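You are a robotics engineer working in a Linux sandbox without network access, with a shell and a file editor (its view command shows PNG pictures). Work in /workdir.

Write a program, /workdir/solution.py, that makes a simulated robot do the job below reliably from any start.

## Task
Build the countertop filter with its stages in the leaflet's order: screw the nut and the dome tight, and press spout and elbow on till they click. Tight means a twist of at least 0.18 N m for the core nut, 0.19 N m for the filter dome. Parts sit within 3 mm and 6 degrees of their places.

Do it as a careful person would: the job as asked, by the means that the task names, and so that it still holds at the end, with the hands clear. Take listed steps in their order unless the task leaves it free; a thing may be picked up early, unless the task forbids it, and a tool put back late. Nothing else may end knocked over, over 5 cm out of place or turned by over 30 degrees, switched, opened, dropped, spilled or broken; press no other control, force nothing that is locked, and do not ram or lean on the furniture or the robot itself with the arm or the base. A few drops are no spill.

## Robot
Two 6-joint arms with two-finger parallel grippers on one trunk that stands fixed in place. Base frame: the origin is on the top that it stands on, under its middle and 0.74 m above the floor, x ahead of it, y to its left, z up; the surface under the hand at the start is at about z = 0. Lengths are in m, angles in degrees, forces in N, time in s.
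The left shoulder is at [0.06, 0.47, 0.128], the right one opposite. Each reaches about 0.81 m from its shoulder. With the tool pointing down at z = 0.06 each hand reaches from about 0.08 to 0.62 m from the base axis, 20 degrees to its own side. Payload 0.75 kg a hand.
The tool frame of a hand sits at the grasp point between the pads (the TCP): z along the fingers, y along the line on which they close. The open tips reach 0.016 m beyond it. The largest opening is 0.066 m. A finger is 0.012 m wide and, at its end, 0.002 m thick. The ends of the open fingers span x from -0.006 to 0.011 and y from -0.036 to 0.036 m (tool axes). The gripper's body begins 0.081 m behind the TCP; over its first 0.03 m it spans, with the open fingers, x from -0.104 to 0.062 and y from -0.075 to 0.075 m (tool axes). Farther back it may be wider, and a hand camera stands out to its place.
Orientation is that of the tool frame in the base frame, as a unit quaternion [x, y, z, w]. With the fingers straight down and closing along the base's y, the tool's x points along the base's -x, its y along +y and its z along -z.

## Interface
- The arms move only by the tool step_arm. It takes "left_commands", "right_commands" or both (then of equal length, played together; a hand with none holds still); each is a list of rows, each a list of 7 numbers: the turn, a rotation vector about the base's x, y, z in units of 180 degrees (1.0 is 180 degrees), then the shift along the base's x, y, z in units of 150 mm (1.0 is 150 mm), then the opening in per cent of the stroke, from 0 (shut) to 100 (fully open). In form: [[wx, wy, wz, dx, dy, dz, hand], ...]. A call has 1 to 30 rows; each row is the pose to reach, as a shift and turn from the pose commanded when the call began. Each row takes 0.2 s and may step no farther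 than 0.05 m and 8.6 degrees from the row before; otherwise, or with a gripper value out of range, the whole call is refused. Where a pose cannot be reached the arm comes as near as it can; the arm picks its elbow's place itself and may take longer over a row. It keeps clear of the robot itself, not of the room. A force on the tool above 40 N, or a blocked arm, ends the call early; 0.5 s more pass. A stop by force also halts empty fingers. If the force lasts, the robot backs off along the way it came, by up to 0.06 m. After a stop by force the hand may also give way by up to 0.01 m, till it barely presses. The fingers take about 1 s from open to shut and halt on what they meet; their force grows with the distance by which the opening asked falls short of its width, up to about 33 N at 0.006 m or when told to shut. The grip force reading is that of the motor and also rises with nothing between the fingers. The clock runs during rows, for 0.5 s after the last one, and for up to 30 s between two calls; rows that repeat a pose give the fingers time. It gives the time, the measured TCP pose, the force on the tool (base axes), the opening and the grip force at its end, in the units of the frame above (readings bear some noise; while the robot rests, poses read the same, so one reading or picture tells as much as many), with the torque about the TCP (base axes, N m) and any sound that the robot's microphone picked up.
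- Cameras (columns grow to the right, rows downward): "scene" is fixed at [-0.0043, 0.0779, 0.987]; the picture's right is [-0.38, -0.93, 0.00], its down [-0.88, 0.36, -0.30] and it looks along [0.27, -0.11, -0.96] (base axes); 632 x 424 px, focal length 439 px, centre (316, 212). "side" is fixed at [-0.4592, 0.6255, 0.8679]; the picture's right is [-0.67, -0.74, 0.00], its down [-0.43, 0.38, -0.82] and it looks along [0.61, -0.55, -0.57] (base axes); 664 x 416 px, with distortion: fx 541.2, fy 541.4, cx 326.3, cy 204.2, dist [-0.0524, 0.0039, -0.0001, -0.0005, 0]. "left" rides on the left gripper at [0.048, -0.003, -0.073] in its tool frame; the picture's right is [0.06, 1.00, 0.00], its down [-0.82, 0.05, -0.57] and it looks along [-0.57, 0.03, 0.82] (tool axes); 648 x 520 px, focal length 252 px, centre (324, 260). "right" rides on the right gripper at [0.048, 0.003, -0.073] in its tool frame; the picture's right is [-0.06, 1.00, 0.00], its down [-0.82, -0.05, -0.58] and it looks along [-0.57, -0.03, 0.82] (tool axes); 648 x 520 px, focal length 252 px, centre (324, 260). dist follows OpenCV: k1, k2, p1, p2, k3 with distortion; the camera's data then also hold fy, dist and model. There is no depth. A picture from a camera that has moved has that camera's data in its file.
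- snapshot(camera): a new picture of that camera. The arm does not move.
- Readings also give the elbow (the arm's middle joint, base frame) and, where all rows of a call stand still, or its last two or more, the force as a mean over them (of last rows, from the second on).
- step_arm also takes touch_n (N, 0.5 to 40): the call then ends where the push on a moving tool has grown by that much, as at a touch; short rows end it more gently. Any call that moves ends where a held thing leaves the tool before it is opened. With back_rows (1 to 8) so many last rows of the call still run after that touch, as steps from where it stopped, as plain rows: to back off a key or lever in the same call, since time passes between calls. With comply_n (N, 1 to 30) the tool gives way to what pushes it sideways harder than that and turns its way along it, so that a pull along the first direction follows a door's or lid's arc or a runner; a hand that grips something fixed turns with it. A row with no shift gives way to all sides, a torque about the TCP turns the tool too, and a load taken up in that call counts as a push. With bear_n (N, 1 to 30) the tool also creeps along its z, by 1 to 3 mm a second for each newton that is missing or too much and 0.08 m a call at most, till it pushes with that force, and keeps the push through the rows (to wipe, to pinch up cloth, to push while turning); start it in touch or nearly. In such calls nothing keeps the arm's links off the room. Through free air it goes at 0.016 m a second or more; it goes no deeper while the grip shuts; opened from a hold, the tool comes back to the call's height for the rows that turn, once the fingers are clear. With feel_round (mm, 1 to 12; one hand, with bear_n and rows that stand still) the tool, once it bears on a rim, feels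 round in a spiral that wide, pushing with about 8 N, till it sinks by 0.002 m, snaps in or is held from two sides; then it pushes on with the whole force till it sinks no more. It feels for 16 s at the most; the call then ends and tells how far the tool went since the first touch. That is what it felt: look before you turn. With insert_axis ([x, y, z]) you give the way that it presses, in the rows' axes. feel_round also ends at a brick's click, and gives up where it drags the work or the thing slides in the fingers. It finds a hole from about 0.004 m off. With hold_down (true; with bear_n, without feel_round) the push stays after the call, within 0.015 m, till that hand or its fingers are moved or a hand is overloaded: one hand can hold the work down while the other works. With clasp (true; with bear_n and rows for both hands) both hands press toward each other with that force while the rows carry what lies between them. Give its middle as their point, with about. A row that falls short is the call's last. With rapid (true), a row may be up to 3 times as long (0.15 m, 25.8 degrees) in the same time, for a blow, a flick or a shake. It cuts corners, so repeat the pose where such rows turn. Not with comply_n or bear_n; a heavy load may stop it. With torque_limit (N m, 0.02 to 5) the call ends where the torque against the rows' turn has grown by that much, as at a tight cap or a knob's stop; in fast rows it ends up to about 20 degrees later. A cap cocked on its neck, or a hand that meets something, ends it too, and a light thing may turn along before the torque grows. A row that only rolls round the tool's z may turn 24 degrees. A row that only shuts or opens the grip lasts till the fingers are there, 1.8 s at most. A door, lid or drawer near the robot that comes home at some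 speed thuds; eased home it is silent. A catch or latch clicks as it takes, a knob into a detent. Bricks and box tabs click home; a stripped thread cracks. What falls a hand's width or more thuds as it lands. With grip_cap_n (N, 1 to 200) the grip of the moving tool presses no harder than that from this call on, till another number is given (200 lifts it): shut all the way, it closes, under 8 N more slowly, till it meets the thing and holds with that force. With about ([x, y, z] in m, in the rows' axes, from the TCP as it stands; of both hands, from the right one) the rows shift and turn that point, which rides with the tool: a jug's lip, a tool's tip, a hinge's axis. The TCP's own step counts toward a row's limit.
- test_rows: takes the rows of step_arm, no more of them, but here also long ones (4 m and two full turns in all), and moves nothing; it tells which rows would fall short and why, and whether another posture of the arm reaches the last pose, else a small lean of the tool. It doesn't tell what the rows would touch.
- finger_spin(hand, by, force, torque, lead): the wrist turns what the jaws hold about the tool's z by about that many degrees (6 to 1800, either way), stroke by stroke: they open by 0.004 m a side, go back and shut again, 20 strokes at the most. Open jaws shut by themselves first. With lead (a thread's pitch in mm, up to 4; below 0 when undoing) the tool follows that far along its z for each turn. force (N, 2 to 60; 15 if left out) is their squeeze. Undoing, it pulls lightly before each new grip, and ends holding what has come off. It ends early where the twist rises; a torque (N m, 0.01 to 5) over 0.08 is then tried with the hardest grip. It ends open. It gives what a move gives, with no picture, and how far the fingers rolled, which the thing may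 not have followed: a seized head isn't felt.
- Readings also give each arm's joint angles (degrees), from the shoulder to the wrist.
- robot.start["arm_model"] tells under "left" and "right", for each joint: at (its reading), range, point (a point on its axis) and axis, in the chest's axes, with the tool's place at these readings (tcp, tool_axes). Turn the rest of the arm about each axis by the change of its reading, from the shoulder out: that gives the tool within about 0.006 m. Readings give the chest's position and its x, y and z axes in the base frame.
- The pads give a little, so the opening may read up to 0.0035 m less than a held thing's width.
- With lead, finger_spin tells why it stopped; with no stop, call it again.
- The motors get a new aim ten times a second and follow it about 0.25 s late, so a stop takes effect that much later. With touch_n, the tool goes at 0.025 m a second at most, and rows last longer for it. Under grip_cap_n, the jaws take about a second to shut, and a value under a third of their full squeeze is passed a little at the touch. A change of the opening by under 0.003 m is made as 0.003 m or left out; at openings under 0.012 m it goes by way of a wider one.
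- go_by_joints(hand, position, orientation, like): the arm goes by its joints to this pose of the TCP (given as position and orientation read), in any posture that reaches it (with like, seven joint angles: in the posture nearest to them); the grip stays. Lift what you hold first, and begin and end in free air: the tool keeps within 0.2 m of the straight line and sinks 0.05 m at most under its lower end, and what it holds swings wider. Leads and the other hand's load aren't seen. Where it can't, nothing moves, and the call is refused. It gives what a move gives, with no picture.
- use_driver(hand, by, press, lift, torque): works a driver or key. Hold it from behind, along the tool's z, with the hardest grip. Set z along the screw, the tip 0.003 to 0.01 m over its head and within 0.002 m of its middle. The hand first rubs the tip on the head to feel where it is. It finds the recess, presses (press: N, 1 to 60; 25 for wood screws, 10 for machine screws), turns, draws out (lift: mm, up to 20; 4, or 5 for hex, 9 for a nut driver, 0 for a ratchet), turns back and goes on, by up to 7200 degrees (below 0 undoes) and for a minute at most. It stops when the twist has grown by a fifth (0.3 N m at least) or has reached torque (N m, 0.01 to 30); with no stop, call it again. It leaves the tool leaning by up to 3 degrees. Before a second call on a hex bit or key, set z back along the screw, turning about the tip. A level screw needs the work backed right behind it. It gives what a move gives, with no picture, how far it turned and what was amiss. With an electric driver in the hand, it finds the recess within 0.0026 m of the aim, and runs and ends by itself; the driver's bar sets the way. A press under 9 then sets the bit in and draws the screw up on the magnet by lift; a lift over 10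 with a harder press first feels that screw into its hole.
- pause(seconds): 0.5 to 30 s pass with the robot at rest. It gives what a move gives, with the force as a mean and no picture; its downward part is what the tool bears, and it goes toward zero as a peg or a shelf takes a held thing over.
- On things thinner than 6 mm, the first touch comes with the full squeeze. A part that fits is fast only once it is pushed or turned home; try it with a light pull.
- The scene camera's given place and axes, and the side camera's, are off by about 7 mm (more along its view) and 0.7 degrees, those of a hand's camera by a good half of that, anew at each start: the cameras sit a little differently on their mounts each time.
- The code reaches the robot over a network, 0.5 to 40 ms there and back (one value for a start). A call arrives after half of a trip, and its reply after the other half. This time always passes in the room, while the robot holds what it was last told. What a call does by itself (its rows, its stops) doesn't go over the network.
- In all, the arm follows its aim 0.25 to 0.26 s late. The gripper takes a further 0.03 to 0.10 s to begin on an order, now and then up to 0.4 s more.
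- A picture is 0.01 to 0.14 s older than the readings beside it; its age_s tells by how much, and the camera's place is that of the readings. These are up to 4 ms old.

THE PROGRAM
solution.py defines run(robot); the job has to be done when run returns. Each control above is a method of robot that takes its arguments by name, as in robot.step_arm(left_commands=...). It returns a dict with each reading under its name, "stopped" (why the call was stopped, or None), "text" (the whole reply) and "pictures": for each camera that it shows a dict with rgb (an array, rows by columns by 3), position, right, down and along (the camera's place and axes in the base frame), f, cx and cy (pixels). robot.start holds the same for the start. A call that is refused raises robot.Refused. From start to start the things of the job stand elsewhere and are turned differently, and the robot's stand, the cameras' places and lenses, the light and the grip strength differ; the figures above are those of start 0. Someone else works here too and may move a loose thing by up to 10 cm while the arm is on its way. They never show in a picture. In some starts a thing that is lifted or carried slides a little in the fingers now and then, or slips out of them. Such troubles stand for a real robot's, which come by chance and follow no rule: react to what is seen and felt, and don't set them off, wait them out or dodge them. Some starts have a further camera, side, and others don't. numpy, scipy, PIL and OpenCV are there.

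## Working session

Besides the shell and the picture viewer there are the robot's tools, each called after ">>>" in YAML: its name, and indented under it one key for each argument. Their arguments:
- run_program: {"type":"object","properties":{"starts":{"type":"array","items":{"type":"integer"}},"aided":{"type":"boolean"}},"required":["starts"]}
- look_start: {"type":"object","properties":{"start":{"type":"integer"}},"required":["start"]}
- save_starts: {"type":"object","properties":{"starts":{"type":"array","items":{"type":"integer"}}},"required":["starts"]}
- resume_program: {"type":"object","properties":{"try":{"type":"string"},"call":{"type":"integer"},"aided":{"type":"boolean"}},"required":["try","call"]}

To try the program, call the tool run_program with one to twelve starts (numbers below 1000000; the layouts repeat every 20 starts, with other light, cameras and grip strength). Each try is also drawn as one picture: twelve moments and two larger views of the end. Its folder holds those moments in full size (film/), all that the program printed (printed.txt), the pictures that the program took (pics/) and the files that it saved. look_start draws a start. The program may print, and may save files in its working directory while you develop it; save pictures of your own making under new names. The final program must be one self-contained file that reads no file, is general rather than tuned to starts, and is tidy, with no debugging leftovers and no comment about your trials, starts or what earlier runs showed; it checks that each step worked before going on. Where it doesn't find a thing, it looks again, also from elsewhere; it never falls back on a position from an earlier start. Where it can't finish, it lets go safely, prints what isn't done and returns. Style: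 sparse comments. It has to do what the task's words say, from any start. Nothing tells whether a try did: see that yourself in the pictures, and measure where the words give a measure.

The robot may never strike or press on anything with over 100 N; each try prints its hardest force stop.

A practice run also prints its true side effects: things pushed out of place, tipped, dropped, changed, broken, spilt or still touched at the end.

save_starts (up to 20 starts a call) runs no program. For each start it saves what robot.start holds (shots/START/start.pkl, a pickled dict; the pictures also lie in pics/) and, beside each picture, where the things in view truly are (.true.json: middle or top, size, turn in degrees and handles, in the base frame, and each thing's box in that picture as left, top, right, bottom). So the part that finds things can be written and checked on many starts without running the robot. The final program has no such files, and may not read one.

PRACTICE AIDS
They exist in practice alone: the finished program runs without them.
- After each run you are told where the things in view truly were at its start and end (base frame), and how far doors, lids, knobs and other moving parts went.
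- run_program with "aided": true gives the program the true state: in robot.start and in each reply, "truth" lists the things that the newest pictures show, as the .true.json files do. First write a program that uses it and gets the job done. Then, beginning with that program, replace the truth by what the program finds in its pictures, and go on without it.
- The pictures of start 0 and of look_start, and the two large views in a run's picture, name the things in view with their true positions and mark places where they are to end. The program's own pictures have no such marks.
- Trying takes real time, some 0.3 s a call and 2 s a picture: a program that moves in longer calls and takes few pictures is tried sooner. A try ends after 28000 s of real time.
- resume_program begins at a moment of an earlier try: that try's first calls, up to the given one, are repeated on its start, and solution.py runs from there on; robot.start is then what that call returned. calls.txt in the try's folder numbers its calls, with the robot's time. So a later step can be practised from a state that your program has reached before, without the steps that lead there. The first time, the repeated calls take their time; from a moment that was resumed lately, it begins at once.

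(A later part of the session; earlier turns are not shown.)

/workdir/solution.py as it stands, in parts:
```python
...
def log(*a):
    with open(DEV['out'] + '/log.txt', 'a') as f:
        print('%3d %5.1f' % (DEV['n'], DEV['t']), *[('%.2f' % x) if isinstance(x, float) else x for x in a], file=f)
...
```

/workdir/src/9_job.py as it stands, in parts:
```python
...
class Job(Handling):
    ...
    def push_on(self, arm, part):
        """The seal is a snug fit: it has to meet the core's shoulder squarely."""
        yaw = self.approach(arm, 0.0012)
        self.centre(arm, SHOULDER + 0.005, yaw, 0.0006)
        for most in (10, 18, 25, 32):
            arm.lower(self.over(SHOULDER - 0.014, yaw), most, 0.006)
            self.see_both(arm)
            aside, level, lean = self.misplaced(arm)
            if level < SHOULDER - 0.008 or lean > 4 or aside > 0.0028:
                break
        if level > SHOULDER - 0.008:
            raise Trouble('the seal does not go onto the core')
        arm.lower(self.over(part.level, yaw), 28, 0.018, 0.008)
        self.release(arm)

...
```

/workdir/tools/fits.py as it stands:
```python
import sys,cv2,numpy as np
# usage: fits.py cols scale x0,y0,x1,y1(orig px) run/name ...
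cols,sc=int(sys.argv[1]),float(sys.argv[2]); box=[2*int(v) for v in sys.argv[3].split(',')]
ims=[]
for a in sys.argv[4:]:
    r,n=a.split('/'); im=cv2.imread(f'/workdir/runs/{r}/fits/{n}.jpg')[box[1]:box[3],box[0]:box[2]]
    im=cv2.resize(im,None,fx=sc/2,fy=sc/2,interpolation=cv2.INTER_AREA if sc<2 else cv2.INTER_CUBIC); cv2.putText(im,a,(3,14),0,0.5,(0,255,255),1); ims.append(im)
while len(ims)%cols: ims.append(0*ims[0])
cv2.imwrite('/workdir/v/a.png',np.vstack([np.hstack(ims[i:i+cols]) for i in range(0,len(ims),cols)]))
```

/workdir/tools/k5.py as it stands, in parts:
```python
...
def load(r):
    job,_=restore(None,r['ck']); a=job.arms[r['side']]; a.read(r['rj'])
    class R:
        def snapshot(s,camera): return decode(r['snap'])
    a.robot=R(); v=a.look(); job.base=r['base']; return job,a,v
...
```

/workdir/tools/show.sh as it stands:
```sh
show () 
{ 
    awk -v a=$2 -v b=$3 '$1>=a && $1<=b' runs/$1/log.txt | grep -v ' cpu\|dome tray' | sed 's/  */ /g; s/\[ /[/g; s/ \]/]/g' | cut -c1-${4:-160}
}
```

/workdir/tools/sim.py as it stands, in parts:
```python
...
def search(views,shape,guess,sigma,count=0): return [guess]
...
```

```bash
cd /workdir; . tools/show.sh; for s in 21 22 23 26 28 29 31 35 37 39; do echo "--- $s"; a=$(grep -n "core seal above" runs/034_start$s/log.txt | head -1 | cut -d: -f1); b=$(grep -n "===== sediment\|TROUBLE" runs/034_start$s/log.txt | head -1| cut -d: -f1); sed -n "${a},${b}p" runs/034_start$s/log.txt | grep "lower\|misplaced\|seated\|TROUBLE\|>>" | sed 's/  */ /g; s/\[ /[/g; s/ \]/]/g' | awk '{ if ($3=="lower") print $1,$3,$4,$6,$7,$8,$NF; else print $1,$3,$4,$5,$6,$7,$8,$9,$10,$11,$12}' | head -22 | tr '\n' '|' | sed 's/lower/L/g; s/misplaced/M/g'; echo; done
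```

```text
--- 21
42 M [0.74 152.4 0.25]      |49 M [1.29 153.95 0.21]      |56 M [0.3 152.76 0.21]      |56 L 18.77 1.2 [0.19 -0.16] 37.00|57 L 14.70 0.7 [0.37 0.38] 37.00|58 L 13.17 1.9 [0. 1.34] 37.00|59 L 12.85 2.1 [0.12 1.04] 37.00|60 L 11.70 5.4 [0.26 0.77] 37.00|61 L 11.14 7.4 [0.47 0.68] 37.00|62 L 6.30 8.7 [0.67 0.27] 37.00|63 L 0.72 9.0 [0.7 0.75] 37.00|64 M [0.57 134.63 0.37]      |64 L 96.65 9.0 [0.28 0.49] 37.00|65 L 87.18 12.1 [-0.33 0.46] 37.00|66 L 63.69 10.1 [0.23 0.37] 37.00|67 L 44.76 9.7 [-0.02 0.58] 37.00|68 L 36.94 13.5 [-0.56 0.71] 37.00|69 L 16.72 12.7 [-0.41 1.34] 37.00|70 L 4.82 14.5 [-0.69 1.12] 37.00|71 L 4.80 16.2 [-0.56 0.97] 37.00|76 L 18.43 -0.0 [-0.06 0.51] 21.80|77 L 15.87 2.1 [0.16 1.7] 21.80|
--- 22
41 M [1.04 153.2 0.28]      |43 M [0.76 153.2 0.23]      |48 M [0.37 151.77 0.44]      |48 L 17.77 -2.0 [-0.42 -0.13] 35.30|49 L 15.13 1.9 [-0.31 1.22] 35.30|50 L 13.83 2.6 [0.09 1.02] 35.30|51 L 13.52 7.3 [0.36 0.93] 35.30|52 L 12.72 10.4 [0.72 1.] 35.30|53 L 1.63 7.1 [1.1 -0.28] 35.30|54 L -2.65 5.6 [0.99 -0.32] 35.30|55 M [4.58 130.21 7.37]      |55 L 92.42 5.6 [2.47 -2.32] 35.30|56 L 79.78 8.7 [2.77 -1.15] 35.30|57 L 58.24 6.7 [2.05 -2.27] 34.10|58 L 48.59 11.7 [2.33 -2.07] 34.10|59 L 21.04 6.0 [3.08 -2.09] 34.10|60 L 11.22 11.0 [2.61 -1.65] 34.10|61 L 3.93 13.5 [2.43 -1.56] 34.10|62 L 3.83 15.9 [2.53 -1.57] 34.10|68 L 15.78 0.1 [-0.02 1.68] 22.30|69 L 11.35 2.2 [1.24 2.22] 22.30|70 L 7.49 2.5 [1.6 2.3] 22.30|
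--- 23
37 M [1.02 152.4 0.25]      |44 M [0.91 153.27 0.35]      |48 M [0.84 153.22 0.26]      |52 M [0.52 154.26 0.14]      |52 L 20.27 0.2 [-0.08 -0.54] 35.40|53 L 15.14 0.7 [0.11 0.69] 35.40|54 L 13.07 3.3 [0.4 0.45] 35.40|55 L 11.81 7.4 [0.18 0.48] 35.10|56 L 10.63 11.3 [0.37 0.52] 35.10|57 M [0.36 144.57 0.74]      |57 L 10.63 11.3 [0.5 0.17] 35.10|58 L 7.21 13.2 [-0.16 0.45] 35.10|59 L 0.35 12.4 [-0.07 0.77] 35.10|60 M [0.48 134.58 1.03]      |60 L 96.49 12.4 [-0.22 0.43] 35.10|61 L 83.91 12.9 [-0.31 1.09] 35.10|62 L 71.71 13.4 [-0.01 0.93] 35.10|63 L 58.77 13.0 [-0.15 0.6] 35.10|64 L 46.90 13.6 [0.12 1.04] 35.10|65 L 34.41 13.3 [-0.02 0.61] 35.10|66 L 21.03 12.4 [0.13 0.96] 35.10|67 L 8.80 12.8 [0.2 0.78] 35.10|
--- 26
51 M [1.08 153.47 0.63]      |58 M [0.4 151.93 0.61]      |58 L 17.95 -0.0 [-0.28 -0.18] 36.20|59 L 13.98 1.1 [-0.74 0.82] 36.20|60 L 13.84 2.8 [-0.64 0.95] 36.20|61 L 11.18 6.1 [0.55 0.65] 35.80|62 L 10.78 8.7 [0.55 0.96] 35.80|63 M [0.9 144.87 0.45]      |63 L 10.85 8.7 [-0.55 0.66] 35.80|64 L 10.02 11.0 [0.1 1.29] 35.80|65 L 6.17 13.9 [0.4 1.28] 35.80|66 L 0.85 14.4 [0.17 1.32] 35.80|67 L 0.35 14.9 [0.16 1.33] 35.80|68 M [1.7 134.72 0.63]      |68 L 96.69 14.9 [-0.29 1.54] 35.80|69 L 80.85 15.9 [0.5 1.94] 35.80|70 L 62.37 15.6 [0.83 1.58] 35.80|71 L 49.63 18.0 [0.68 2.59] 34.20|72 L 16.61 10.1 [-0.81 -1.7] 27.20|73 L 10.44 15.1 [-1.27 0.43] 26.60|74 L 10.03 19.6 [-0.97 0.53] 26.20|75 L 9.04 23.8 [-1.28 0.34] 26.20|
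--- 28
44 M [0.61 153.1 0.46]      |48 M [0.96 154.22 0.39]      |55 M [0.43 153.59 0.39]      |55 L 19.57 -0.5 [-0.35 0.08] 34.10|56 L 15.46 0.9 [1.02 0.49] 34.10|57 L 11.73 1.1 [0.44 1.16] 34.10|58 L 11.60 4.0 [0.47 1.14] 34.10|59 L 11.50 8.7 [0.31 1.18] 34.10|60 M [1.01 146.42 0.26]      |60 L 12.42 8.7 [0.51 0.81] 34.10|61 L 9.73 10.4 [0.51 0.99] 34.10|62 L 6.41 11.7 [0.19 0.93] 34.10|63 L 1.35 12.1 [0.24 0.25] 34.10|64 L 1.15 13.0 [0.25 0.25] 34.10|65 M [0.26 134.88 0.03]      |65 L 96.88 13.0 [-0.26 0.03] 34.10|66 L 79.59 13.4 [0.16 0.31] 34.10|67 L 59.35 12.2 [0.52 0.36] 34.10|68 L 41.12 12.1 [0.55 0.41] 34.10|69 L 22.50 11.8 [1.06 0.58] 34.10|70 L 5.42 12.2 [1. 0.54] 34.10|71 L 5.33 15.1 [1.08 0.49] 34.10|
--- 29
46 M [1.75 156.17 0.54]      |50 M [2.28 151.94 0.35]      |55 M [0.33 151.77 0.26]      |55 L 17.75 -0.2 [0.3 -0.] 37.10|56 L 13.06 0.7 [-1.05 1.33] 37.10|57 L 13.07 2.8 [-0.88 1.08] 37.10|58 L 11.56 6.8 [-0.58 0.4] 37.10|59 L 10.06 8.8 [-0.5 0.57] 37.10|60 M [0.11 144.56 0.6]      |60 L 10.53 8.8 [-0.08 -0.25] 37.10|61 L 6.81 9.8 [-0.83 0.58] 37.10|62 L 6.62 12.5 [-0.83 0.57] 37.10|63 L -6.77 11.0 [-0.47 0.22] 36.70|64 M [0.49 127.58 3.57]      |64 L 89.84 11.0 [0.1 0.52] 36.70|65 L 80.20 14.8 [-0.37 0.5] 36.70|66 L 52.95 10.4 [-1.36 0.31] 36.70|67 L 40.67 13.1 [-0.95 1.12] 36.70|68 L 19.44 11.5 [-0.33 1.55] 36.70|69 L 2.88 12.2 [-1.13 2.13] 36.70|70 L 2.86 13.8 [-1.15 2.11] 36.70|75 L 15.82 0.3 [0.36 -0.72] 21.60|
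--- 31
42 M [0.29 154.18 0.1]      |42 L 20.19 0.7 [-0.01 -0.26] 36.80|43 L 16.11 0.9 [-0.14 1.56] 36.80|44 L 13.04 1.7 [0.28 0.77] 36.80|45 L 12.51 2.8 [0.09 0.89] 36.80|46 L 12.49 7.5 [0.09 0.98] 36.80|47 L 10.90 9.9 [-0.22 1.07] 36.80|48 L 10.11 12.4 [-0.01 1.09] 36.80|49 M [0.26 144.71 2.01]      |49 L 10.83 12.4 [0.04 0.65] 36.80|50 L 9.89 14.8 [-0.27 0.42] 36.80|51 L -2.99 12.6 [-0.45 0.61] 36.80|52 M [0.41 131.81 2.86]      |52 L 94.00 12.6 [-0.18 1.] 36.80|53 L 74.80 12.0 [0.31 0.55] 36.80|54 L 63.79 15.3 [-0.55 1.02] 36.80|55 L 41.88 13.4 [0.18 0.55] 36.80|56 L 23.33 13.1 [0.01 1.41] 36.80|57 L 7.24 14.0 [0.04 1.32] 36.80|58 L 7.08 17.5 [0.04 1.25] 36.80|63 L 21.34 -0.4 [-2.18 1.24] 21.80|64 L 14.19 0.4 [-0.17 -0.16] 21.80|
--- 35
65 M [2.38 155.01 0.49]      |72 M [1.3 153.84 0.13]      |79 M [0.39 152.99 0.58]      |79 L 18.95 -0.4 [-0.13 0.24] 35.50|80 L 13.80 0.4 [-0.6 0.56] 35.50|81 L 11.54 1.6 [-0.47 1.75] 35.50|82 L 11.07 2.5 [-0.59 2.01] 35.50|83 L 10.25 4.3 [-0.38 1.49] 35.50|84 L 9.46 6.6 [-0.42 1.31] 35.50|85 L 6.25 9.2 [-0.29 1.56] 35.50|86 L -0.04 9.1 [-0.11 1.46] 35.50|87 M [0.49 134.4 0.21]      |87 L 96.41 9.1 [0.35 -0.31] 35.50|88 L 73.15 6.7 [-0.22 0.31] 35.50|89 L 54.36 6.3 [-0.52 0.85] 35.50|90 L 35.23 5.8 [-0.36 0.76] 35.50|91 L 16.88 5.6 [-0.16 1.26] 35.50|92 L 6.89 8.8 [0.18 1.78] 35.50|93 L 6.70 11.9 [0.34 1.75] 35.50|102 L 22.42 -0.5 [1.02 0.69] 22.50|103 L 15.85 0.7 [-0.13 -0.94] 22.50|104 L 11.96 1.9 [-2.07 -0.57] 22.50|
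--- 37
50 M [1.32 150.83 0.53]      |56 M [0.99 153.84 0.5]      |59 M [1.34 153.23 0.19]      |61 M [0.28 153.67 0.13]      |61 L 19.69 0.0 [0.04 -0.24] 36.80|62 L 15.04 0.6 [-1.01 1.2] 36.80|63 L 13.79 2.1 [-0.77 1.24] 36.80|64 L 13.58 2.7 [-0.5 1.22] 36.80|65 L 8.12 4.8 [0.35 0.61] 36.80|66 L 0.67 4.1 [0.36 0.58] 36.80|67 M [0.21 134.63 0.24]      |67 L 96.65 4.1 [0.19 0.08] 36.80|68 L 79.17 4.4 [-0.08 1.04] 36.80|69 L 60.20 3.9 [0.08 1.32] 36.80|70 L 46.04 5.7 [0.35 1.71] 36.80|71 L 24.29 3.9 [-0.01 0.68] 36.80|72 L 7.17 4.3 [-0.22 1.32] 36.80|73 L 6.39 7.5 [-0.2 1.33] 36.80|78 L 20.68 0.1 [-0.65 1.4] 21.80|79 L 16.24 1.7 [0.81 1.28] 21.80|80 L 11.52 1.6 [0.82 0.03] 21.70|81 L 10.56 3.4 [0.96 0.8] 21.80|
--- 39
39 M [0.97 151.58 0.24]      |46 M [0.16 151.25 0.37]      |46 L 17.26 -0.1 [0.03 -0.1] 36.80|47 L 13.90 2.1 [1.23 1.27] 36.80|48 L 12.40 2.0 [0.81 1.57] 36.80|49 L 10.81 2.9 [0.46 1.36] 36.80|50 L 9.41 6.9 [0.59 0.46] 36.80|51 L 6.34 8.2 [0.68 0.36] 36.80|52 L 0.33 8.2 [0.84 0.43] 36.80|53 M [0.39 134.4 0.57]      |53 L 96.37 8.2 [0.33 -0.26] 36.80|54 L 78.82 8.4 [0.67 0.41] 36.80|55 L 60.44 8.2 [0.59 0.65] 36.80|56 L 41.25 7.7 [0.99 0.78] 36.80|57 L 21.65 6.9 [1.13 0.57] 36.80|58 L 5.61 7.9 [1.15 0.75] 36.80|59 L 5.54 10.4 [1.14 0.77] 36.80|66 L 18.80 0.2 [-0.12 -0.4] 21.80|67 L 13.43 1.2 [0.05 0.2] 21.80|68 L 10.29 2.3 [0.97 -0.28] 21.80|69 L 9.26 3.3 [0.44 1.11] 21.80|70 L 4.95 5.9 [0.14 1.19] 21.80|
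```

```bash
cd /workdir; . tools/show.sh; show 034_start26 70 140 150 | grep -v "settle\|stage\|elbow\|dome\|nut\|plate" | head -70; show 034_start24 50 66 150 | grep "lower\|mispl"
```

```text
 70 113.6 lower 62.37 push 15.6 [0.83 1.58] [0.67 -0.4 0.13] [4.5 -3.7 19.2] 35.80
 71 114.9 lower 49.63 push 18.0 [0.68 2.59] [1.05 -0.26 0.13] [3.6 -1. 24.6] 34.20
 72 116.7 lower 16.61 push 10.1 [-0.81 -1.7] [-0.73 -0.92 0.17] [6.4 -6.3 13.3] 27.20
 73 118.0 lower 10.44 push 15.1 [-1.27 0.43] [1.06 0.28 0.66] [-0.5 7.7 22.4] 26.60
 74 119.1 lower 10.03 push 19.6 [-0.97 0.53] [0.82 -0.01 0.24] [-0.5 4.9 21.9] 26.20
 75 120.3 lower 9.04 push 23.8 [-1.28 0.34] [0.73 -0.13 0.12] [0. 5.5 25.] 26.20
 76 121.6 lower 6.80 push 27.0 [-1.09 1.09] [1.06 -0.35 0.09] [3.4 3.7 34.2] 25.90
 81 128.3 lower 20.84 push 0.3 [-0.11 0.38] [0.18 -0.12 -0.18] [-1.7 0.4 -1.] 29.40
 82 129.6 lower 20.69 push 3.7 [-0.3 0.51] [0.57 0.01 0.29] [-2.9 3.4 8.2] 29.40
 83 130.7 lower 20.55 push 8.6 [-0.31 0.39] [0.19 -0.07 -0.02] [-3.4 5.6 10.3] 29.40
 84 131.9 lower 20.43 push 13.2 [-0.31 0.47] [0.09 0.05 0.02] [1.1 1.4 16.2] 29.40
 85 133.0 lower 20.35 push 17.9 [-0.31 0.49] [0.19 -0.07 -0.02] [2.5 1.3 22.9] 29.40
 86 134.2 lower 18.87 push 21.8 [-0.31 0.7] [0.14 -0.3 -0.21] [-0.1 2.7 22.9] 29.40
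 87 135.5 lower 13.54 push 23.0 [-0.14 1.46] [0.41 -0.32 0.04] [1.6 -3. 25.1] 28.80
 88 137.4 lower 1.78 push 21.1 [-0.28 1.35] [0.27 -0.36 -0.12] [3.4 -3.4 21.4] 26.60
 89 138.5 lower 1.68 push 22.3 [-0.28 1.45] [0.27 -0.36 -0.12] [3. -0.8 28.6] 26.60
 90 139.7 lower 1.78 push 25.7 [-0.28 1.46] [0.39 -0.27 -0.07] [6.5 -10.8 20.9] 26.60
 93 143.5 base q 0.90 n 190 c 0.43 [311.89 -58.98 0.43] tilt [0.09 -0.22] yaw -96.1 moved [1.09 0.3 0.76]
 93 143.5 (wide search, near had 0.19)
 93 143.5 seated q 0.40 n 77 c 0.47 [312.01 -62.8 78.05] tilt [-2.18 -3.82] yaw -96.0 off [0.12 -3.82 39.62] [3.83 -2.18 0.01]
 93 143.5 TROUBLE the core seal is not to be seen on the base
 95 146.3 travel left [199.9 460.1 288.] margin 4.0 [22.26 74.18] 23
 97 151.7 base [312.54 -59. -0.] -96.23 [0.88, 0.88, 0.88]
 97 151.7 travel left [274.25 18.1 206.68] margin 53.2 [78.23 79.8] 21
 99 166.2 base q 0.91 n 213 c 0.45 [312.77 -59.17 -0.04] tilt [-0.19 0.] yaw -96.0 moved [0.22 -0.17 -0.03]
 99 166.2 (wide search, near had 0.50)
 99 166.2 seated q 0.75 n 80 c 0.61 [313.69 -62.2 80.84] tilt [6.22 10.41] yaw -95.5 off [0.92 -3.02 42.87] [-10.49 6.27 -0.01]
 99 166.2 come to core seal left [1.78]
 99 166.2 travel left [340.54 -24.04 114.75] margin 10.0 [81.52 35.01] 19
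101 172.9 base q 0.81 n 157 c 0.40 [311.92 -58.37 0.39] tilt [0.23 -0.47] yaw -96.1 moved [-0.84 0.81 0.43]
101 172.9 seated q 0.33 n 78 c 0.67 [311.95 -58.53 80.53] tilt [-0.58 0.16] yaw -96.1 off [0.02 -0.17 42.14] [-0.16 -0.58 0.]
101 172.9 TROUBLE the core seal is not to be seen on the base
103 176.0 travel left [199.9 460.1 288.] margin 9.3 [34.29 74.46] 28
105 182.4 base [312.55 -58.98 -0.] -96.23 [0.88, 0.88, 0.88]
105 182.4 travel left [274.25 18.12 206.68] margin 56.2 [81.25 82.27] 21
107 197.8 base q 0.90 n 213 c 0.46 [312.77 -59.26 -0.2] tilt [-0.23 -0.05] yaw -96.1 moved [0.22 -0.28 -0.2]
107 197.8 (wide search, near had 0.51)
107 197.8 seated q 0.76 n 78 c 0.60 [313.63 -62.35 80.69] tilt [6.96 10.84] yaw -95.5 off [0.87 -3.09 42.89] [-10.93 7.02 0.]
107 197.8 come to core seal left [1.78]
107 197.8 travel left [340.98 -23.97 113.95] margin 10.0 [81.84 35.01] 19
109 204.0 base q 0.81 n 158 c 0.40 [311.85 -58.37 0.28] tilt [0.23 -0.49] yaw -96.1 moved [-0.92 0.89 0.49]
109 204.0 (wide search, near had 0.29)
109 204.0 seated q 0.37 n 78 c 0.65 [314.48 -60.61 80.93] tilt [0.12 1.52] yaw -96.1 off [2.63 -2.24 42.65] [-1.52 0.12 0.]
109 204.0 TROUBLE the core seal is not to be seen on the base
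111 207.2 travel left [199.9 460.1 288.] margin 8.4 [33.44 74.46] 28
113 213.6 base [312.44 -59. 0.28] -96.24 [0.88, 0.88, 0.88]
113 213.6 travel left [274.16 18.1 206.96] margin 56.3 [81.28 82.27] 21
115 228.1 base q 0.92 n 213 c 0.46 [312.98 -59.11 -0.22] tilt [-0.19 -0.01] yaw -96.1 moved [0.54 -0.11 -0.5]
115 228.1 (wide search, near had 0.53)
115 228.1 seated q 0.74 n 78 c 0.58 [314. -62.47 80.27] tilt [6.18 10.1] yaw -95.6 off [1.02 -3.36 42.49] [-10.17 6.22 -0.01]
115 228.1 come to core seal left [1.78]
115 228.1 travel left [340.86 -24.52 114.41] margin 10.0 [81.94 35.01] 18
117 234.1 base q 0.80 n 157 c 0.39 [311.84 -58.44 0.52] tilt [0.23 -0.45] yaw -96.0 moved [-1.14 0.67 0.74]
117 234.1 (wide search, near had 0.32)
117 234.1 seated q 0.49 n 77 c 0.25 [313.97 -57.94 76.27] tilt [-5.56 -4.19] yaw -95.8 off [2.13 0.5 37.75] [4.2 -5.58 0.]
117 234.1 TROUBLE the core seal is not to be seen on the base
119 237.2 travel left [199.9 460.1 288.] margin 8.3 [33.33 74.46] 28
121 243.6 base [312.36 -58.96 0.51] -96.24 [0.89, 0.88, 0.88]
121 243.6 travel left [274.09 18.14 207.2] margin 54.7 [79.69 82.27] 21
123 256.3 base q 0.90 n 214 c 0.46 [313.1 -59.36 -0.09] tilt [-0.28 -0.] yaw -96.1 moved [0.74 -0.4 -0.61]
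123 256.3 (wide search, near had 0.52)
123 256.3 seated q 0.77 n 78 c 0.58 [314.14 -62.71 80.33] tilt [6.16 10.24] yaw -95.6 off [1.04 -3.35 42.42] [-10.31 6.2 -0.]
123 256.3 come to core seal left [1.78]
123 256.3 travel left [340.96 -24.66 114.39] margin 10.0 [83.46 35.01] 18
125 262.5 base q 0.81 n 159 c 0.39 [311.89 -58.3 0.21] tilt [0.24 -0.46] yaw -96.1 moved [-1.21 1.06 0.3]
125 262.5 (wide search, near had 0.32)
125 262.5 seated q 0.49 n 77 c 0.25 [313.94 -63.96 75.29] tilt [-8.14 -0.81] yaw -95.9 off [2.05 -5.66 37.08] [0.81 -8.17 0.05]
125 262.5 TROUBLE the core seal is not to be seen on the base
127 265.4 travel left [199.9 460.1 288.] margin 8.1 [33.11 74.46] 28
 55 102.8 lower 32.12 push 1.1 [0.25 1.] [0.55 -0.1 0.14] [-0.6 0.8 2.] 34.40
 56 104.2 lower 26.76 push 3.4 [2.03 0.63] [0.27 0.29 0.39] [-0.9 0.5 5.9] 34.40
 57 105.5 lower 25.96 push 11.5 [0.15 1.4] [0.26 0.38 0.4] [-8.4 4.2 15.1] 34.40
```

```bash
cd /workdir; . tools/show.sh; show 034_start28 155 172 170 | grep -v "settle" | head -40; grep -n "TROUBLE\|=====" runs/034_start29/log.txt | tail -22 | cut -c1-150
```

```text
155 241.4 lower 16.45 push -0.5 [0.78 -0.39] [-0.31 -0.1 -0.18] [-7.1 7.6 0.8] 66.00
156 242.8 lower 10.15 push 1.5 [-1.29 0.56] [0.27 0.49 -0.06] [1.1 -0.6 2.6] 66.00
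157 244.1 lower 1.67 push -0.4 [-0.37 -0.87] [0.08 -0.02 -0.07] [0.8 -0.6 2.8] 66.00
158 245.0 lower -0.15 push 0.1 [1.01 -0.24] [0.16 0.08 -0.09] [0.8 -0.7 2.8] 66.00
161 248.6 gripped 42.10 18.20
162 249.9 travel left [204.41 -36.6 201.33] margin 4.0 [24.45 15.] 34
163 251.8 >> step_arm ['stopped in row 4 (left hand): the held thing left the tool; the commanded pose is now the measured one']
163 251.8 TROUBLE the left arm did not get there: stopped in row 4 (left hand): the held thing left the tool; the commanded pose is now the measured one
165 253.7 travel left [199.9 460. 288.] margin 49.0 [80.99 74.04] 16
167 257.7 base [214.53 -57.67 -0.] 4.88 [0.86, 0.86, 0.86]
167 257.7 filter dome [374. -256.] 0.56
167 257.7 carbon stage [407. 188.] 0.37
167 257.7 mineral stage [236. 137.] 0.44
167 257.7 stone stage [323. 266.] 0.29
167 257.7 inlet elbow [248. -358.] 0.23
167 257.7 core nut [215. -298.] 0.66
167 257.7 pressure plate [221. -235.] 0.40
167 257.7 travel left [192.3 29.14 266.71] margin 59.1 [84.11 87.73] 20
169 272.5 base q 0.79 n 317 c 0.31 [214.36 -57.52 -0.32] tilt [0.12 -0.] yaw 5.2 moved [-0.16 0.15 -0.31]
169 272.5 (wide search, near had 0.51)
169 272.5 seated q 0.83 n 128 c 0.03 [214.86 -58.88 61.41] tilt [0.09 0.93] yaw 5.2 off [0.49 -1.36 -20.27] [-0.93 0.09 0.]
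169 272.5 seek: the carbon stage is not to be seen on the base
169 272.5 travel left [146.38 0.85 266.39] margin 4.0 [88.64 22.27] 7
171 276.3 base q 0.83 n 281 c 0.28 [214.57 -57.46 0.21] tilt [0.16 -0.17] yaw 5.2 moved [0.2 0.07 0.52]
171 276.3 seated q 0.52 n 125 c 0.15 [214.23 -56.66 80.81] tilt [-0.43 0.91] yaw 5.2 off [-0.34 0.8 -1.39] [-0.91 -0.43 0.]
171 276.3 come to carbon stage left [0.11]
171 276.3 travel left [206.88 -41.05 145.12] margin 1.2 [20.67 28.33] 6
476:432 699.0 ===== core nut snug
486:445 716.3 ===== filter dome
506:461 738.9 ===== filter dome above
587:560 866.9 ===== filter dome snug
597:574 884.2 ===== spout
613:591 919.0 TROUBLE the fingers did not close on the spout
617:597 929.6 ===== spout
648:628 1012.5 ===== spout above
672:645 1036.1 ===== spout loose
683:653 1053.7 TROUBLE the fingers did not close on the spout
697:666 1096.4 ===== spout loose
720:690 1140.9 ===== inlet elbow
740:707 1173.4 ===== inlet elbow above
758:723 1196.6 TROUBLE the inlet elbow is not on its nipple
769:733 1227.5 ===== inlet elbow above
800:772 1288.5 TROUBLE the inlet elbow is held up above its seat
811:791 1317.7 ===== inlet elbow
817:795 1338.4 TROUBLE the inlet elbow is not where it was
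835:807 1379.5 ===== inlet elbow
841:811 1393.1 TROUBLE the inlet elbow is not where it was
859:823 1433.7 ===== inlet elbow
866:827 1446.3 TROUBLE the inlet elbow is not where it was
```

```bash
cd /workdir; . tools/show.sh; show 034_start28 172 215 170 | grep "seated\|=====\|lower\|TROUB" | tail -22 | cut -c1-130; cat > tools/st1.py <<'E'
import re,glob,collections,numpy as np,sys
D=collections.defaultdict(list)
for f in sorted(glob.glob('/workdir/runs/03[0-9]_start*/log.txt')):
    if '034_start28' in f: continue
    part=None
    for l in open(f):
        m=re.search(r'===== (core seal|\w+ stage|pressure plate|core nut|filter dome|spout|inlet elbow)',l)
        if m: part=m.group(1)
        m=re.search(r' (seated|held|base) q (\S+) n (\d+) c (\S+)',l)
        if m and part: D[part,m.group(1)].append((float(m.group(2)),float(m.group(4))))
for k,v in sorted(D.items(),key=lambda kv:(kv[0][1],kv[0][0])):
    v=np.array(v); print(k,len(v),'q',np.percentile(v[:,0],[0,2,10,50]).round(2),'c',np.percentile(v[:,1],[0,2,10,50]).round(2))
E
python3 tools/st1.py
```

```text
173 280.9 seated q 0.48 n 122 c 0.07 [215.03 -57.41 82.08] tilt [-0.28 1.54] yaw 5.2 off [0.43 0.14 -0.44] [-1.54 -0.28 0.01]
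173 280.9 TROUBLE the carbon stage is not to be seen on the base
179 304.0 seated q 0.35 n 128 c 0.19 [217.7 -63.64 186.4] tilt [4.23 -4.02] yaw 5.3 off [3.16 -6.51 104.29] [4.03 4.24 -0.06]
181 307.9 seated q 0.54 n 128 c 0.15 [213.89 -57.2 83.2] tilt [0.31 0.1] yaw 5.2 off [-0.47 -0.14 0.96] [-0.1 0.31 0.]
183 311.8 seated q 0.45 n 122 c 0.10 [215.58 -54.69 82.79] tilt [0.94 0.74] yaw 5.3 off [1.14 2.8 0.12] [-0.74 0.94 -0.]
183 311.8 TROUBLE the carbon stage is not to be seen on the base
189 334.9 seated q 0.23 n 128 c 0.21 [212.95 -57.22 165.43] tilt [-0.55 0.31] yaw 5.2 off [-1.48 -0.05 83.39] [-0.31 -0.55 0.]
191 338.8 seated q 0.53 n 128 c 0.16 [214.71 -56.95 81.84] tilt [-0.29 0.54] yaw 5.2 off [0.18 0.13 -0.42] [-0.54 -0.29 0.]
193 342.8 seated q 0.52 n 122 c 0.14 [216.54 -55.04 80.86] tilt [0.15 -0.] yaw 5.2 off [1.94 2.6 -1.92] [0. 0.15 0.]
193 342.8 ===== mineral stage
201 357.1 lower 16.99 push 0.4 [-0.08 0.] [0.13 0.37 -0.43] [3.6 -9.8 -2.8] 66.00
202 358.5 lower 7.43 push -1.8 [0.87 -0.94] [0.11 0.05 0.19] [1.2 -2.5 2.3] 66.00
203 359.8 lower 1.28 push 1.5 [0.79 -0.05] [-0.2 0. -0.] [-2.9 6.6 1.5] 66.00
204 360.7 lower -0.61 push -0.7 [-0.29 0.66] [-0.01 0.1 0.07] [-0.8 2.1 1.6] 66.00
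212 375.9 ===== mineral stage above
212 375.9 lower 29.68 push -0.2 [0.64 -0.24] [-0.24 -0.14 -0.02] [-4.8 9.7 -3.5] 42.90
213 379.4 lower 24.57 push 1.4 [-0.31 1.57] [0.32 0.14 0.08] [-1. -1.4 3.8] 42.90
214 380.7 lower 14.86 push -0.8 [0.72 -0.27] [0.23 0.04 0.31] [-0.7 -2.6 2.8] 42.90
215 382.0 lower 9.37 push 1.8 [-0.72 0.59] [-0.16 -0.02 0.15] [0.2 -0.1 5.2] 42.90
('alloy stage', 'base') 43 q [0.73 0.75 0.78 0.82] c [0.13 0.14 0.16 0.22]
('carbon stage', 'base') 48 q [0.65 0.7  0.73 0.82] c [0.13 0.15 0.16 0.2 ]
('core nut', 'base') 181 q [0.7  0.71 0.74 0.78] c [0.12 0.13 0.15 0.17]
('core seal', 'base') 146 q [0.44 0.51 0.8  0.89] c [0.21 0.21 0.25 0.4 ]
('filter dome', 'base') 442 q [0.14 0.67 0.86 0.99] c [0.1  0.22 0.24 0.29]
('inlet elbow', 'base') 253 q [0.49 0.54 0.62 0.75] c [0.08 0.11 0.17 0.3 ]
('mineral stage', 'base') 47 q [0.68 0.68 0.7  0.76] c [0.11 0.11 0.12 0.17]
('pressure plate', 'base') 44 q [0.71 0.74 0.77 0.81] c [0.12 0.12 0.13 0.2 ]
('sediment stage', 'base') 44 q [0.79 0.82 0.84 0.91] c [0.26 0.26 0.29 0.39]
('spout', 'base') 348 q [0.53 0.68 0.72 0.8 ] c [0.07 0.07 0.16 0.28]
('stone stage', 'base') 148 q [0.64 0.69 0.71 0.77] c [0.11 0.11 0.13 0.15]
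('alloy stage', 'held') 29 q [0.84 0.84 0.85 0.9 ] c [0.25 0.25 0.3  0.4 ]
('carbon stage', 'held') 34 q [0.89 0.89 0.9  0.93] c [0.34 0.34 0.39 0.54]
('core nut', 'held') 51 q [0.76 0.77 0.79 0.85] c [0.17 0.18 0.21 0.28]
('core seal', 'held') 114 q [0.48 0.77 0.81 0.91] c [0.22 0.25 0.26 0.39]
('filter dome', 'held') 253 q [0.61 0.66 0.72 0.82] c [0.36 0.39 0.41 0.5 ]
('inlet elbow', 'held') 143 q [0.52 0.58 0.63 0.74] c [0.1  0.11 0.13 0.29]
('mineral stage', 'held') 33 q [0.79 0.79 0.8  0.86] c [0.34 0.35 0.37 0.57]
('pressure plate', 'held') 30 q [0.74 0.77 0.8  0.87] c [0.49 0.5  0.52 0.66]
('sediment stage', 'held') 30 q [0.66 0.67 0.7  0.77] c [0.34 0.35 0.36 0.44]
('spout', 'held') 131 q [0.54 0.61 0.66 0.78] c [0.27 0.29 0.35 0.58]
('stone stage', 'held') 36 q [0.81 0.82 0.83 0.89] c [0.22 0.26 0.3  0.4 ]
('alloy stage', 'seated') 14 q [0.74 0.74 0.75 0.81] c [0.24 0.25 0.29 0.41]
('carbon stage', 'seated') 14 q [0.78 0.78 0.79 0.82] c [0.57 0.57 0.57 0.66]
('core nut', 'seated') 130 q [0.71 0.73 0.76 0.81] c [0.21 0.32 0.44 0.57]
('core seal', 'seated') 30 q [0.31 0.32 0.38 0.72] c [0.03 0.03 0.03 0.44]
('filter dome', 'seated') 184 q [0.49 0.54 0.72 0.97] c [0.35 0.43 0.49 0.76]
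('inlet elbow', 'seated') 89 q [0.26 0.36 0.72 0.84] c [0.03 0.05 0.16 0.32]
('mineral stage', 'seated') 14 q [0.75 0.76 0.78 0.82] c [0.43 0.44 0.49 0.59]
('pressure plate', 'seated') 14 q [0.78 0.8  0.86 0.9 ] c [0.55 0.56 0.59 0.74]
('sediment stage', 'seated') 14 q [0.63 0.64 0.67 0.7 ] c [0.37 0.37 0.4  0.5 ]
('spout', 'seated') 85 q [0.34 0.42 0.6  0.78] c [0.18 0.2  0.33 0.47]
('stone stage', 'seated') 14 q [0.75 0.76 0.77 0.84] c [0.38 0.39 0.41 0.49]
```

```bash
cd /workdir; . tools/show.sh; show 034_start29 690 795 150 | grep -v "stage\|dome\|nut\|plate\| base q" | awk '{ if ($3=="lower") print $1,$3,$4,$6,$7,$8,$9,$10,$11,$NF; else print }' | cut -c1-140
```

```text
690 1140.9 ===== inlet elbow
690 1140.9 travel right [235.5 -434.55 204.54] margin 4.0 [50.44 27.79] 10
692 1144.1 spot inlet elbow q 0.79 n 99 c 0.21 [279.81 -388.91 2.89] tilt [0.08 -0.1] yaw -90.4
692 1144.1 plan inlet elbow [5] 0.00 2.12
692 1144.1 travel right [279.87 -379.7 54.83] margin 2.0 [27.62 23.25] 12
694 1151.9 inlet elbow q 0.73 n 78 c 0.49 [279.24 -389.32 0.8] tilt [0.12 0.56] yaw -87.1 moved [-0.57 -0.4 -2.09]
697 1155.1 settle 3 [0.77 0.61 -0.44] [0.03 -0.3 -0.19]
697 lower 14.44 -2.0 [0.77 0.61] [0.03 -0.3 -0.19] 42.10
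698 lower 7.50 1.2 [-1.47 1.34] [0.13 -0.19 -0.1] 42.10
699 lower -0.42 -1.1 [0.43 0.9] [0.22 -0.12 -0.08] 42.10
699 1157.7 settle 0 [0.43 0.9 0.42] [0.22 -0.12 -0.08]
700 1158.8 gripped 18.70 24.20
701 1160.2 travel right [336.46 -141.36 87.63] margin 2.3 [27.41 15.28] 25
703 1166.0 held q 0.58 n 76 c 0.22 [0.19 -0.57 -0.64] tilt [-0.03 0.31] yaw 0.0 turned [-0.31 -0.03 0.03]
703 1166.0 misplaced [22.38 56.6 0.67]
706 1173.4 settle 3 [-0.38 -0.63 -1.7] [0.08 0.07 -0.11]
707 1173.4 held q 0.52 n 77 c 0.21 [0.03 -0.37 0.02] tilt [0.5 0.19] yaw 0.0 turned [-0.19 0.5 0.04]
707 1173.4 misplaced [0.84 50.87 0.45]
707 1173.4 ===== inlet elbow above
707 lower 19.41 0.3 [-0.6 -0.6] [-0.28 -0.36 -0.06] 18.70
708 lower 11.78 0.3 [-1.79 -0.39] [-0.24 0.35 -0.02] 18.70
709 lower 10.89 6.1 [-1.35 -1.05] [-0.65 0.11 0.24] 18.70
712 1183.1 held q 0.53 n 74 c 0.21 [-0.1 -0.29 0.09] tilt [1.03 0.12] yaw 0.1 turned [-0.12 1.03 0.06]
712 1183.1 misplaced [1.44 45.64 1.08]
718 1192.7 settle 5 [2.21 0.13 0.53] [0.12 -0.58 0.2]
718 lower 14.36 0.1 [2.21 0.13] [0.12 -0.58 0.2] 18.70
719 lower 10.45 3.6 [0.75 0.36] [-0.12 -0.53 0.11] 18.70
720 lower 6.05 6.6 [-0.18 0.96] [-0.54 -0.26 0.49] 18.70
721 lower -0.79 5.3 [-0.2 0.89] [-0.1 -0.01 0.26] 18.70
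722 1196.6 (wide search, near had 0.50)
722 1196.6 held q 0.59 n 79 c 0.20 [0.86 -0.12 2.11] tilt [12.65 0.33] yaw 0.9 turned [-0.23 12.76 0.92]
722 1196.6 misplaced [7.6 31.72 11.8]
723 1196.6 TRUE filter base [0.3, -0.057, 0.082] yaw 132.00 tilt 0 [0.0, 0.164]
723 1196.6 TRUE inlet elbow [0.331, -0.123, 0.049] yaw 129.00 tilt 4 [0.031, 0.068]
723 1196.6 TROUBLE the inlet elbow is not on its nipple
726 1203.8 travel right [200. -460.1 287.8] margin 22.2 [12.4 49.9] 21
728 1208.8 base [296.1 -58.37 -0.] 131.37 [0.69, 0.69, 0.68]
728 1208.8 travel right [336.24 -143.4 88.5] margin 4.0 [50.89 15.28] 22
730 1221.5 held q 0.63 n 76 c 0.27 [0.66 0.04 -0.22] tilt [-0.65 0.07] yaw 0.1 turned [-0.07 -0.65 0.08]
730 1221.5 misplaced [23.01 56.17 0.73]
732 1227.5 settle 2 [-0.53 -0.5 -0.26] [0.26 -0.16 0.24]
733 1227.5 held q 0.66 n 77 c 0.26 [0.36 0.02 -0.21] tilt [-0.28 0.12] yaw 0.1 turned [-0.12 -0.28 0.13]
733 1227.5 misplaced [0.5 49.36 0.44]
733 1227.5 ===== inlet elbow above
733 lower 17.91 0.1 [-0.61 -0.23] [-0.01 -0.44 0.33] 18.70
734 lower 12.81 2.5 [-0.93 -0.95] [-0.43 0.06 0.11] 18.70
735 lower 12.81 6.9 [-0.83 -0.95] [-0.44 0.09 -0.04] 18.70
738 1237.0 held q 0.63 n 76 c 0.26 [0.47 -0.04 -0.27] tilt [-0.69 0.23] yaw 0.1 turned [-0.24 -0.69 0.12]
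738 1237.0 misplaced [1.31 48.06 0.63]
741 1244.4 settle 3 [-0.12 -0.52 0.99] [0.06 -0.25 0.]
741 lower 15.82 0.3 [-0.12 -0.52] [0.06 -0.25 0.] 18.70
742 lower 12.57 4.4 [-1.44 -1.15] [-0.61 0.2 0.08] 18.70
743 lower 12.58 11.3 [-1.35 -1.04] [-0.71 0.25 0.11] 18.70
746 1249.7 held q 0.62 n 78 c 0.26 [0.14 -0.01 -0.1] tilt [0.39 0.24] yaw 0.1 turned [-0.24 0.39 0.15]
746 1249.7 misplaced [3.49 49.38 1.6]
752 1259.4 settle 5 [1.09 -1.09 0.96] [-0.11 0.12 -0.13]
752 lower 15.62 -0.3 [1.09 -1.09] [-0.11 0.12 -0.13] 18.70
753 lower 12.70 5.0 [1.24 -0.17] [-0.09 -0.29 0.23] 18.70
756 1263.2 held q 0.64 n 76 c 0.26 [0.45 -0.01 -0.26] tilt [-0.49 0.24] yaw 0.2 turned [-0.24 -0.48 0.17]
756 1263.2 misplaced [3.39 48.28 0.87]
759 1270.7 settle 3 [0.18 -0.56 -0.36] [0.04 -0.24 -0.]
759 lower 17.07 0.1 [0.18 -0.56] [0.04 -0.24 -0.] 18.70
760 lower 12.70 3.3 [-1.01 -1.41] [-0.41 -0.11 -0.05] 18.70
761 lower 12.62 10.1 [-1.06 -1.18] [-0.76 -0.09 0.05] 18.70
764 1276.0 held q 0.68 n 77 c 0.26 [0.52 -0.03 -0.24] tilt [-0.24 0.28] yaw 0.2 turned [-0.28 -0.24 0.18]
764 1276.0 misplaced [3.95 49.74 1.04]
770 1285.9 settle 5 [-0.66 -1.54 -0.47] [-0.08 -0.05 0.22]
770 lower 17.09 1.5 [-0.66 -1.54] [-0.08 -0.05 0.22] 18.70
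771 lower 12.98 4.5 [-0.31 -0.7] [-0.19 0.18 -0.19] 18.70
772 lower 12.81 11.3 [-0.39 -0.37] [-0.75 -0.07 0.02] 18.70
772 1288.5 TROUBLE the inlet elbow is held up above its seat
775 1292.1 travel right [278.68 -380.23 70.46] margin 4.0 [5.97 40.8] 24
782 1303.6 settle 5 [-1.58 -1.13 -2.62] [-0.46 0.34 0.08]
782 lower 36.62 8.1 [-1.58 -1.13] [-0.46 0.34 0.08] 18.70
783 lower 26.72 -3.0 [0.26 0.37] [0.33 -0.4 0.02] 18.70
784 lower 19.77 1.1 [0.24 -0.38] [0.41 -0.2 -0.15] 18.70
785 lower 16.16 8.7 [0.75 -1.08] [-0.11 0.23 -0.38] 18.70
786 lower 14.34 14.2 [-0.68 -2.31] [-0.7 0.82 -0.23] 19.10
789 1313.5 travel right [200. -460.1 287.8] margin 14.5 [39.54 49.9] 17
791 1317.7 base [296.72 -58.28 -1.61] 131.35 [0.68, 0.32, 0.34]
791 1317.7 inlet elbow [248. -367.] 0.14
791 1317.7 ===== inlet elbow
791 1317.7 travel right [279.11 -343.82 211.62] margin 26.0 [50.99 127.55] 7
793 1332.5 spot inlet elbow q 0.76 n 79 c 0.59 [262.14 -354.59 4.29] tilt [-0.05 0.08] yaw 41.4
793 1332.5 plan inlet elbow [42] 1.50 5.25
793 1332.5 travel right [246.05 -362.79 60.15] margin 2.7 [128.4 15.08] 8
795 1338.4 inlet elbow q 0.46 n 91 c 0.56 [253.57 -355.18 -3.53] tilt [-0.3 -0.03] yaw 46.1 moved [-8.57 -0.59 -7.82]
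795 1338.4 TROUBLE the inlet elbow is not where it was
```

```bash
cd /workdir; python3 tools/fits.py 3 1.0 380,250,900,800 034_start29/703_held 034_start29/712_held 034_start29/722_held 034_start29/730_held 034_start29/756_held 034_start29/764_held
```

```text
(no output)
```

View /workdir/v/a.png

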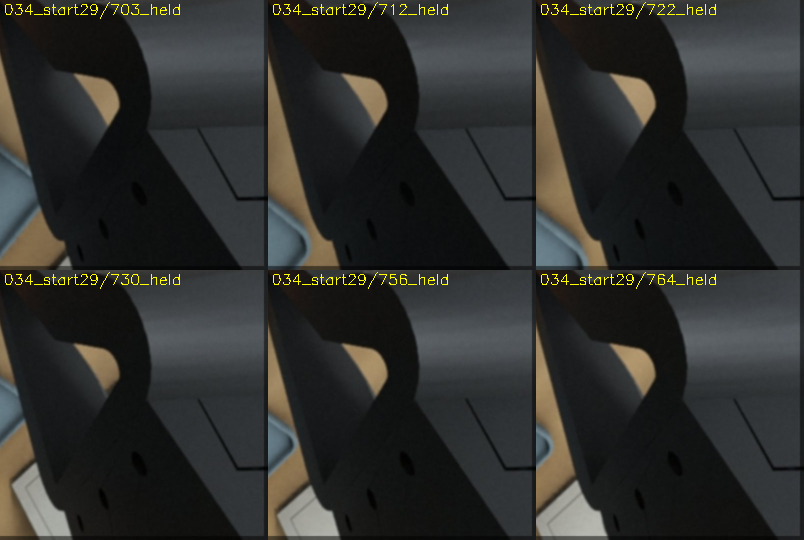

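```bash
cd /workdir; cat tools/fits.py; python3 tools/fits.py 3 1.6 260,170,390,330 034_start29/703_held 034_start29/712_held 034_start29/722_held 034_start29/730_held 034_start29/756_held 034_start29/764_held
```

```text
import sys,cv2,numpy as np
# usage: fits.py cols scale x0,y0,x1,y1(orig px) run/name ...
cols,sc=int(sys.argv[1]),float(sys.argv[2]); box=[2*int(v) for v in sys.argv[3].split(',')]
ims=[]
for a in sys.argv[4:]:
    r,n=a.split('/'); im=cv2.imread(f'/workdir/runs/{r}/fits/{n}.jpg')[box[1]:box[3],box[0]:box[2]]
    im=cv2.resize(im,None,fx=sc/2,fy=sc/2,interpolation=cv2.INTER_AREA if sc<2 else cv2.INTER_CUBIC); cv2.putText(im,a,(3,14),0,0.5,(0,255,255),1); ims.append(im)
while len(ims)%cols: ims.append(0*ims[0])
cv2.imwrite('/workdir/v/a.png',np.vstack([np.hstack(ims[i:i+cols]) for i in range(0,len(ims),cols)]))
```

View /workdir/v/a.png

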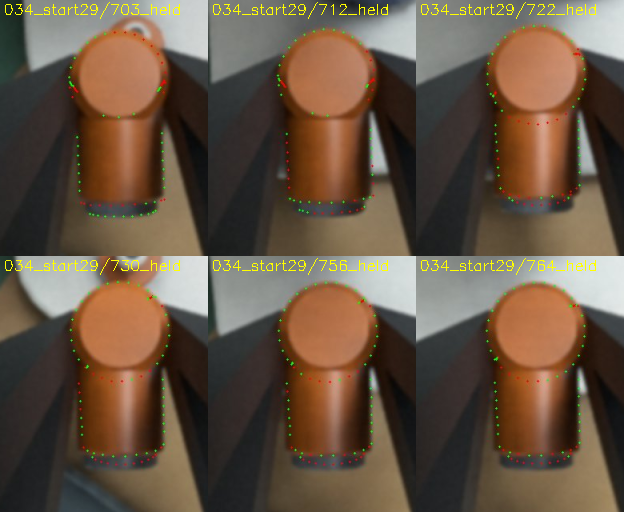

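```bash
cd /workdir; ls runs/034_start29 | head -20; grep -i "elbow\|base" runs/034_start29/printed.txt | head; python3 - <<'E'
import json
J=json.load(open('/workdir/shots/9/pics/000_scene.true.json')); J=J.get('things',J) if isinstance(J,dict) else J
for t in J:
    if t['name'] in('inlet elbow','filter base'): print({k:v for k,v in t.items() if k!='box'})
E
for d in runs/03[34]_start*; do echo -n "$(basename $d): "; awk '/===== inlet elbow/{f=1} f' $d/log.txt | grep "plan inlet\|TROUBLE\|spot inlet\| inlet elbow q\|TRUE inlet" | sed 's/  */ /g; s/\[ /[/g' | awk '{ if($3=="plan") printf "plan%s/%s ", $6,$7; else if ($3=="TROUBLE") printf "T(%s %s %s) ", $8,$9,$10; else if ($3=="spot") printf "spot%s ", $NF; else if ($3=="TRUE") printf "TRUE%s/t%s ", $10,$12; else {for(i=1;i<NF;i++) if($i=="yaw") printf "hov%s ", $(i+1)} }' | cut -c1-230; echo -n "   base "; grep "TRUE filter base" $d/log.txt | tail -1 | awk '{print $10}'; done; python3 tools/fits.py 2 1.6 230,100,430,300 034_start29/692_spot_inlet_elbow 034_start29/694_inlet_elbow
```

```text
calls.pkl
calls.txt
ck_018_core_seal.pkl
ck_039_core_seal_above.pkl
ck_086_sediment_stage.pkl
ck_109_sediment_stage_above.pkl
ck_122_alloy_stage.pkl
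ck_144_alloy_stage_above.pkl
ck_158_carbon_stage.pkl
ck_180_carbon_stage_above.pkl
ck_191_mineral_stage.pkl
ck_210_mineral_stage_above.pkl
ck_221_stone_stage.pkl
ck_237_stone_stage_above.pkl
ck_291_pressure_plate.pkl
ck_311_pressure_plate_above.pkl
ck_322_core_nut.pkl
ck_346_core_nut_above.pkl
ck_432_core_nut_snug.pkl
ck_445_filter_dome.pkl
Not done: inlet elbow (the inlet elbow is not where it was).
{'name': 'filter base', 'centre': [0.3, -0.057, 0.082], 'size': [0.17, 0.12, 0.164], 'yaw': 130.0, 'tilt': 0, 'foot_top_z': [0.0, 0.164]}
{'name': 'inlet elbow', 'centre': [0.281, -0.377, 0.021], 'size': [0.038, 0.02, 0.034], 'yaw': -89.0, 'tilt': 0, 'foot_top_z': [0.004, 0.038]}
033_start1: spot-86.2 plan[82]/1.50 hov-83.8 TRUE-154.00/t6 TRUE-155.00/t5 TRUE-155.00/t0 
   base -156.00
033_start10: spot-94.2 plan[5]/0.00 hov-91.6 TRUE31.00/t5 TRUE31.00/t0 
   base 30.00
033_start12: spot-91.6 plan[93]/1.50 hov-93.0 T(reach that far) T(not get there:) spot146.3 plan[93]/1.50 hov126.8 T(not where it) 
   base -44.00
033_start13: spot-86.5 plan[57]/1.50 hov-86.3 TRUE40.00/t1 TRUE40.00/t0 TRUE40.00/t0 
   base 40.00
033_start16: spot-93.3 plan[5]/0.00 hov-90.1 TRUE98.00/t2 TRUE99.00/t0 
   base 97.00
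033_start17: spot-90.0 plan[64]/1.50 hov-88.6 TRUE169.00/t16 T(not on its) TRUE-176.00/t2 TRUE-176.00/t0 TRUE164.00/t0 TRUE164.00/t0 
   base 165.00
033_start19: spot-90.3 plan[43]/1.50 hov-88.6 TRUE-165.00/t6 TRUE-167.00/t0 TRUE-154.00/t5 TRUE-157.00/t5 TRUE-159.00/t0 
   base -155.00
033_start2: spot-90.1 plan[59]/1.50 hov-90.2 TRUE-62.00/t1 TRUE-62.00/t0 TRUE-18.00/t0 TRUE-19.00/t0 
   base -21.00
033_start3: spot-90.1 plan[93]/1.50 hov-91.2 T(reach that far) T(reach that far) spot89.6 plan[93]/1.50 hov95.3 T(not where it) 
   base -36.00
033_start6: spot-88.2 plan[45]/1.50 hov-86.5 TRUE-98.00/t2 TRUE-97.00/t0 TRUE-97.00/t0 
   base -97.00
033_start7: spot-92.3 plan[41]/1.50 hov-89.5 T(held up above) TRUE-117.00/t5 TRUE-121.00/t5 TRUE-121.00/t0 
   base -117.00
033_start8: spot-95.7 plan[44]/1.50 hov-92.4 TRUE-1.00/t2 TRUE2.00/t0 TRUE3.00/t0 
   base 2.00
034_start21: spot-85.3 plan[61]/1.50 hov-84.7 T(where it was) TRUE-153.00/t5 TRUE-151.00/t0 
   base -154.00
034_start22: spot-90.4 plan[59]/1.50 hov-90.2 TRUE-21.00/t1 TRUE-20.00/t0 TRUE-20.00/t0 
   base -19.00
034_start23: spot-90.9 plan[95]/1.50 hov-91.3 TRUE-37.00/t8 TRUE-38.00/t4 T(not get there:) TRUE-39.00/t0 
   base -35.00
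034_start24:    base 034_start26:    base 034_start28:    base 034_start29: spot-90.4 plan[5]/0.00 hov-87.1 TRUE129.00/t4 T(not on its) T(held up above) spot41.4 plan[42]/1.50 hov46.1 T(not where it) spot32.6 plan[42]/1.50 hov37.4 T(not where it) spot41.7 plan[42]/1.50 hov48.4 T(not where it) 
   base 132.00
034_start31: spot-86.4 plan[5]/0.00 hov-85.4 TRUE134.00/t1 TRUE134.00/t0 
   base 135.00
034_start32:    base 034_start35: spot-90.3 plan[57]/1.50 hov-89.5 TRUE163.00/t6 T(not on its) TRUE160.00/t4 TRUE160.00/t0 
   base 161.00
034_start37: spot-89.9 plan[41]/1.50 hov-89.7 TRUE159.00/t2 TRUE160.00/t4 TRUE160.00/t0 
   base 160.00
034_start39: spot-89.3 plan[64]/1.50 hov-89.0 T(not get there:) T(held up above) spot-88.1 plan[43]/1.50 hov-88.1 TRUE-158.00/t1 TRUE-157.00/t0 TRUE-157.00/t0 
   base -157.00
```

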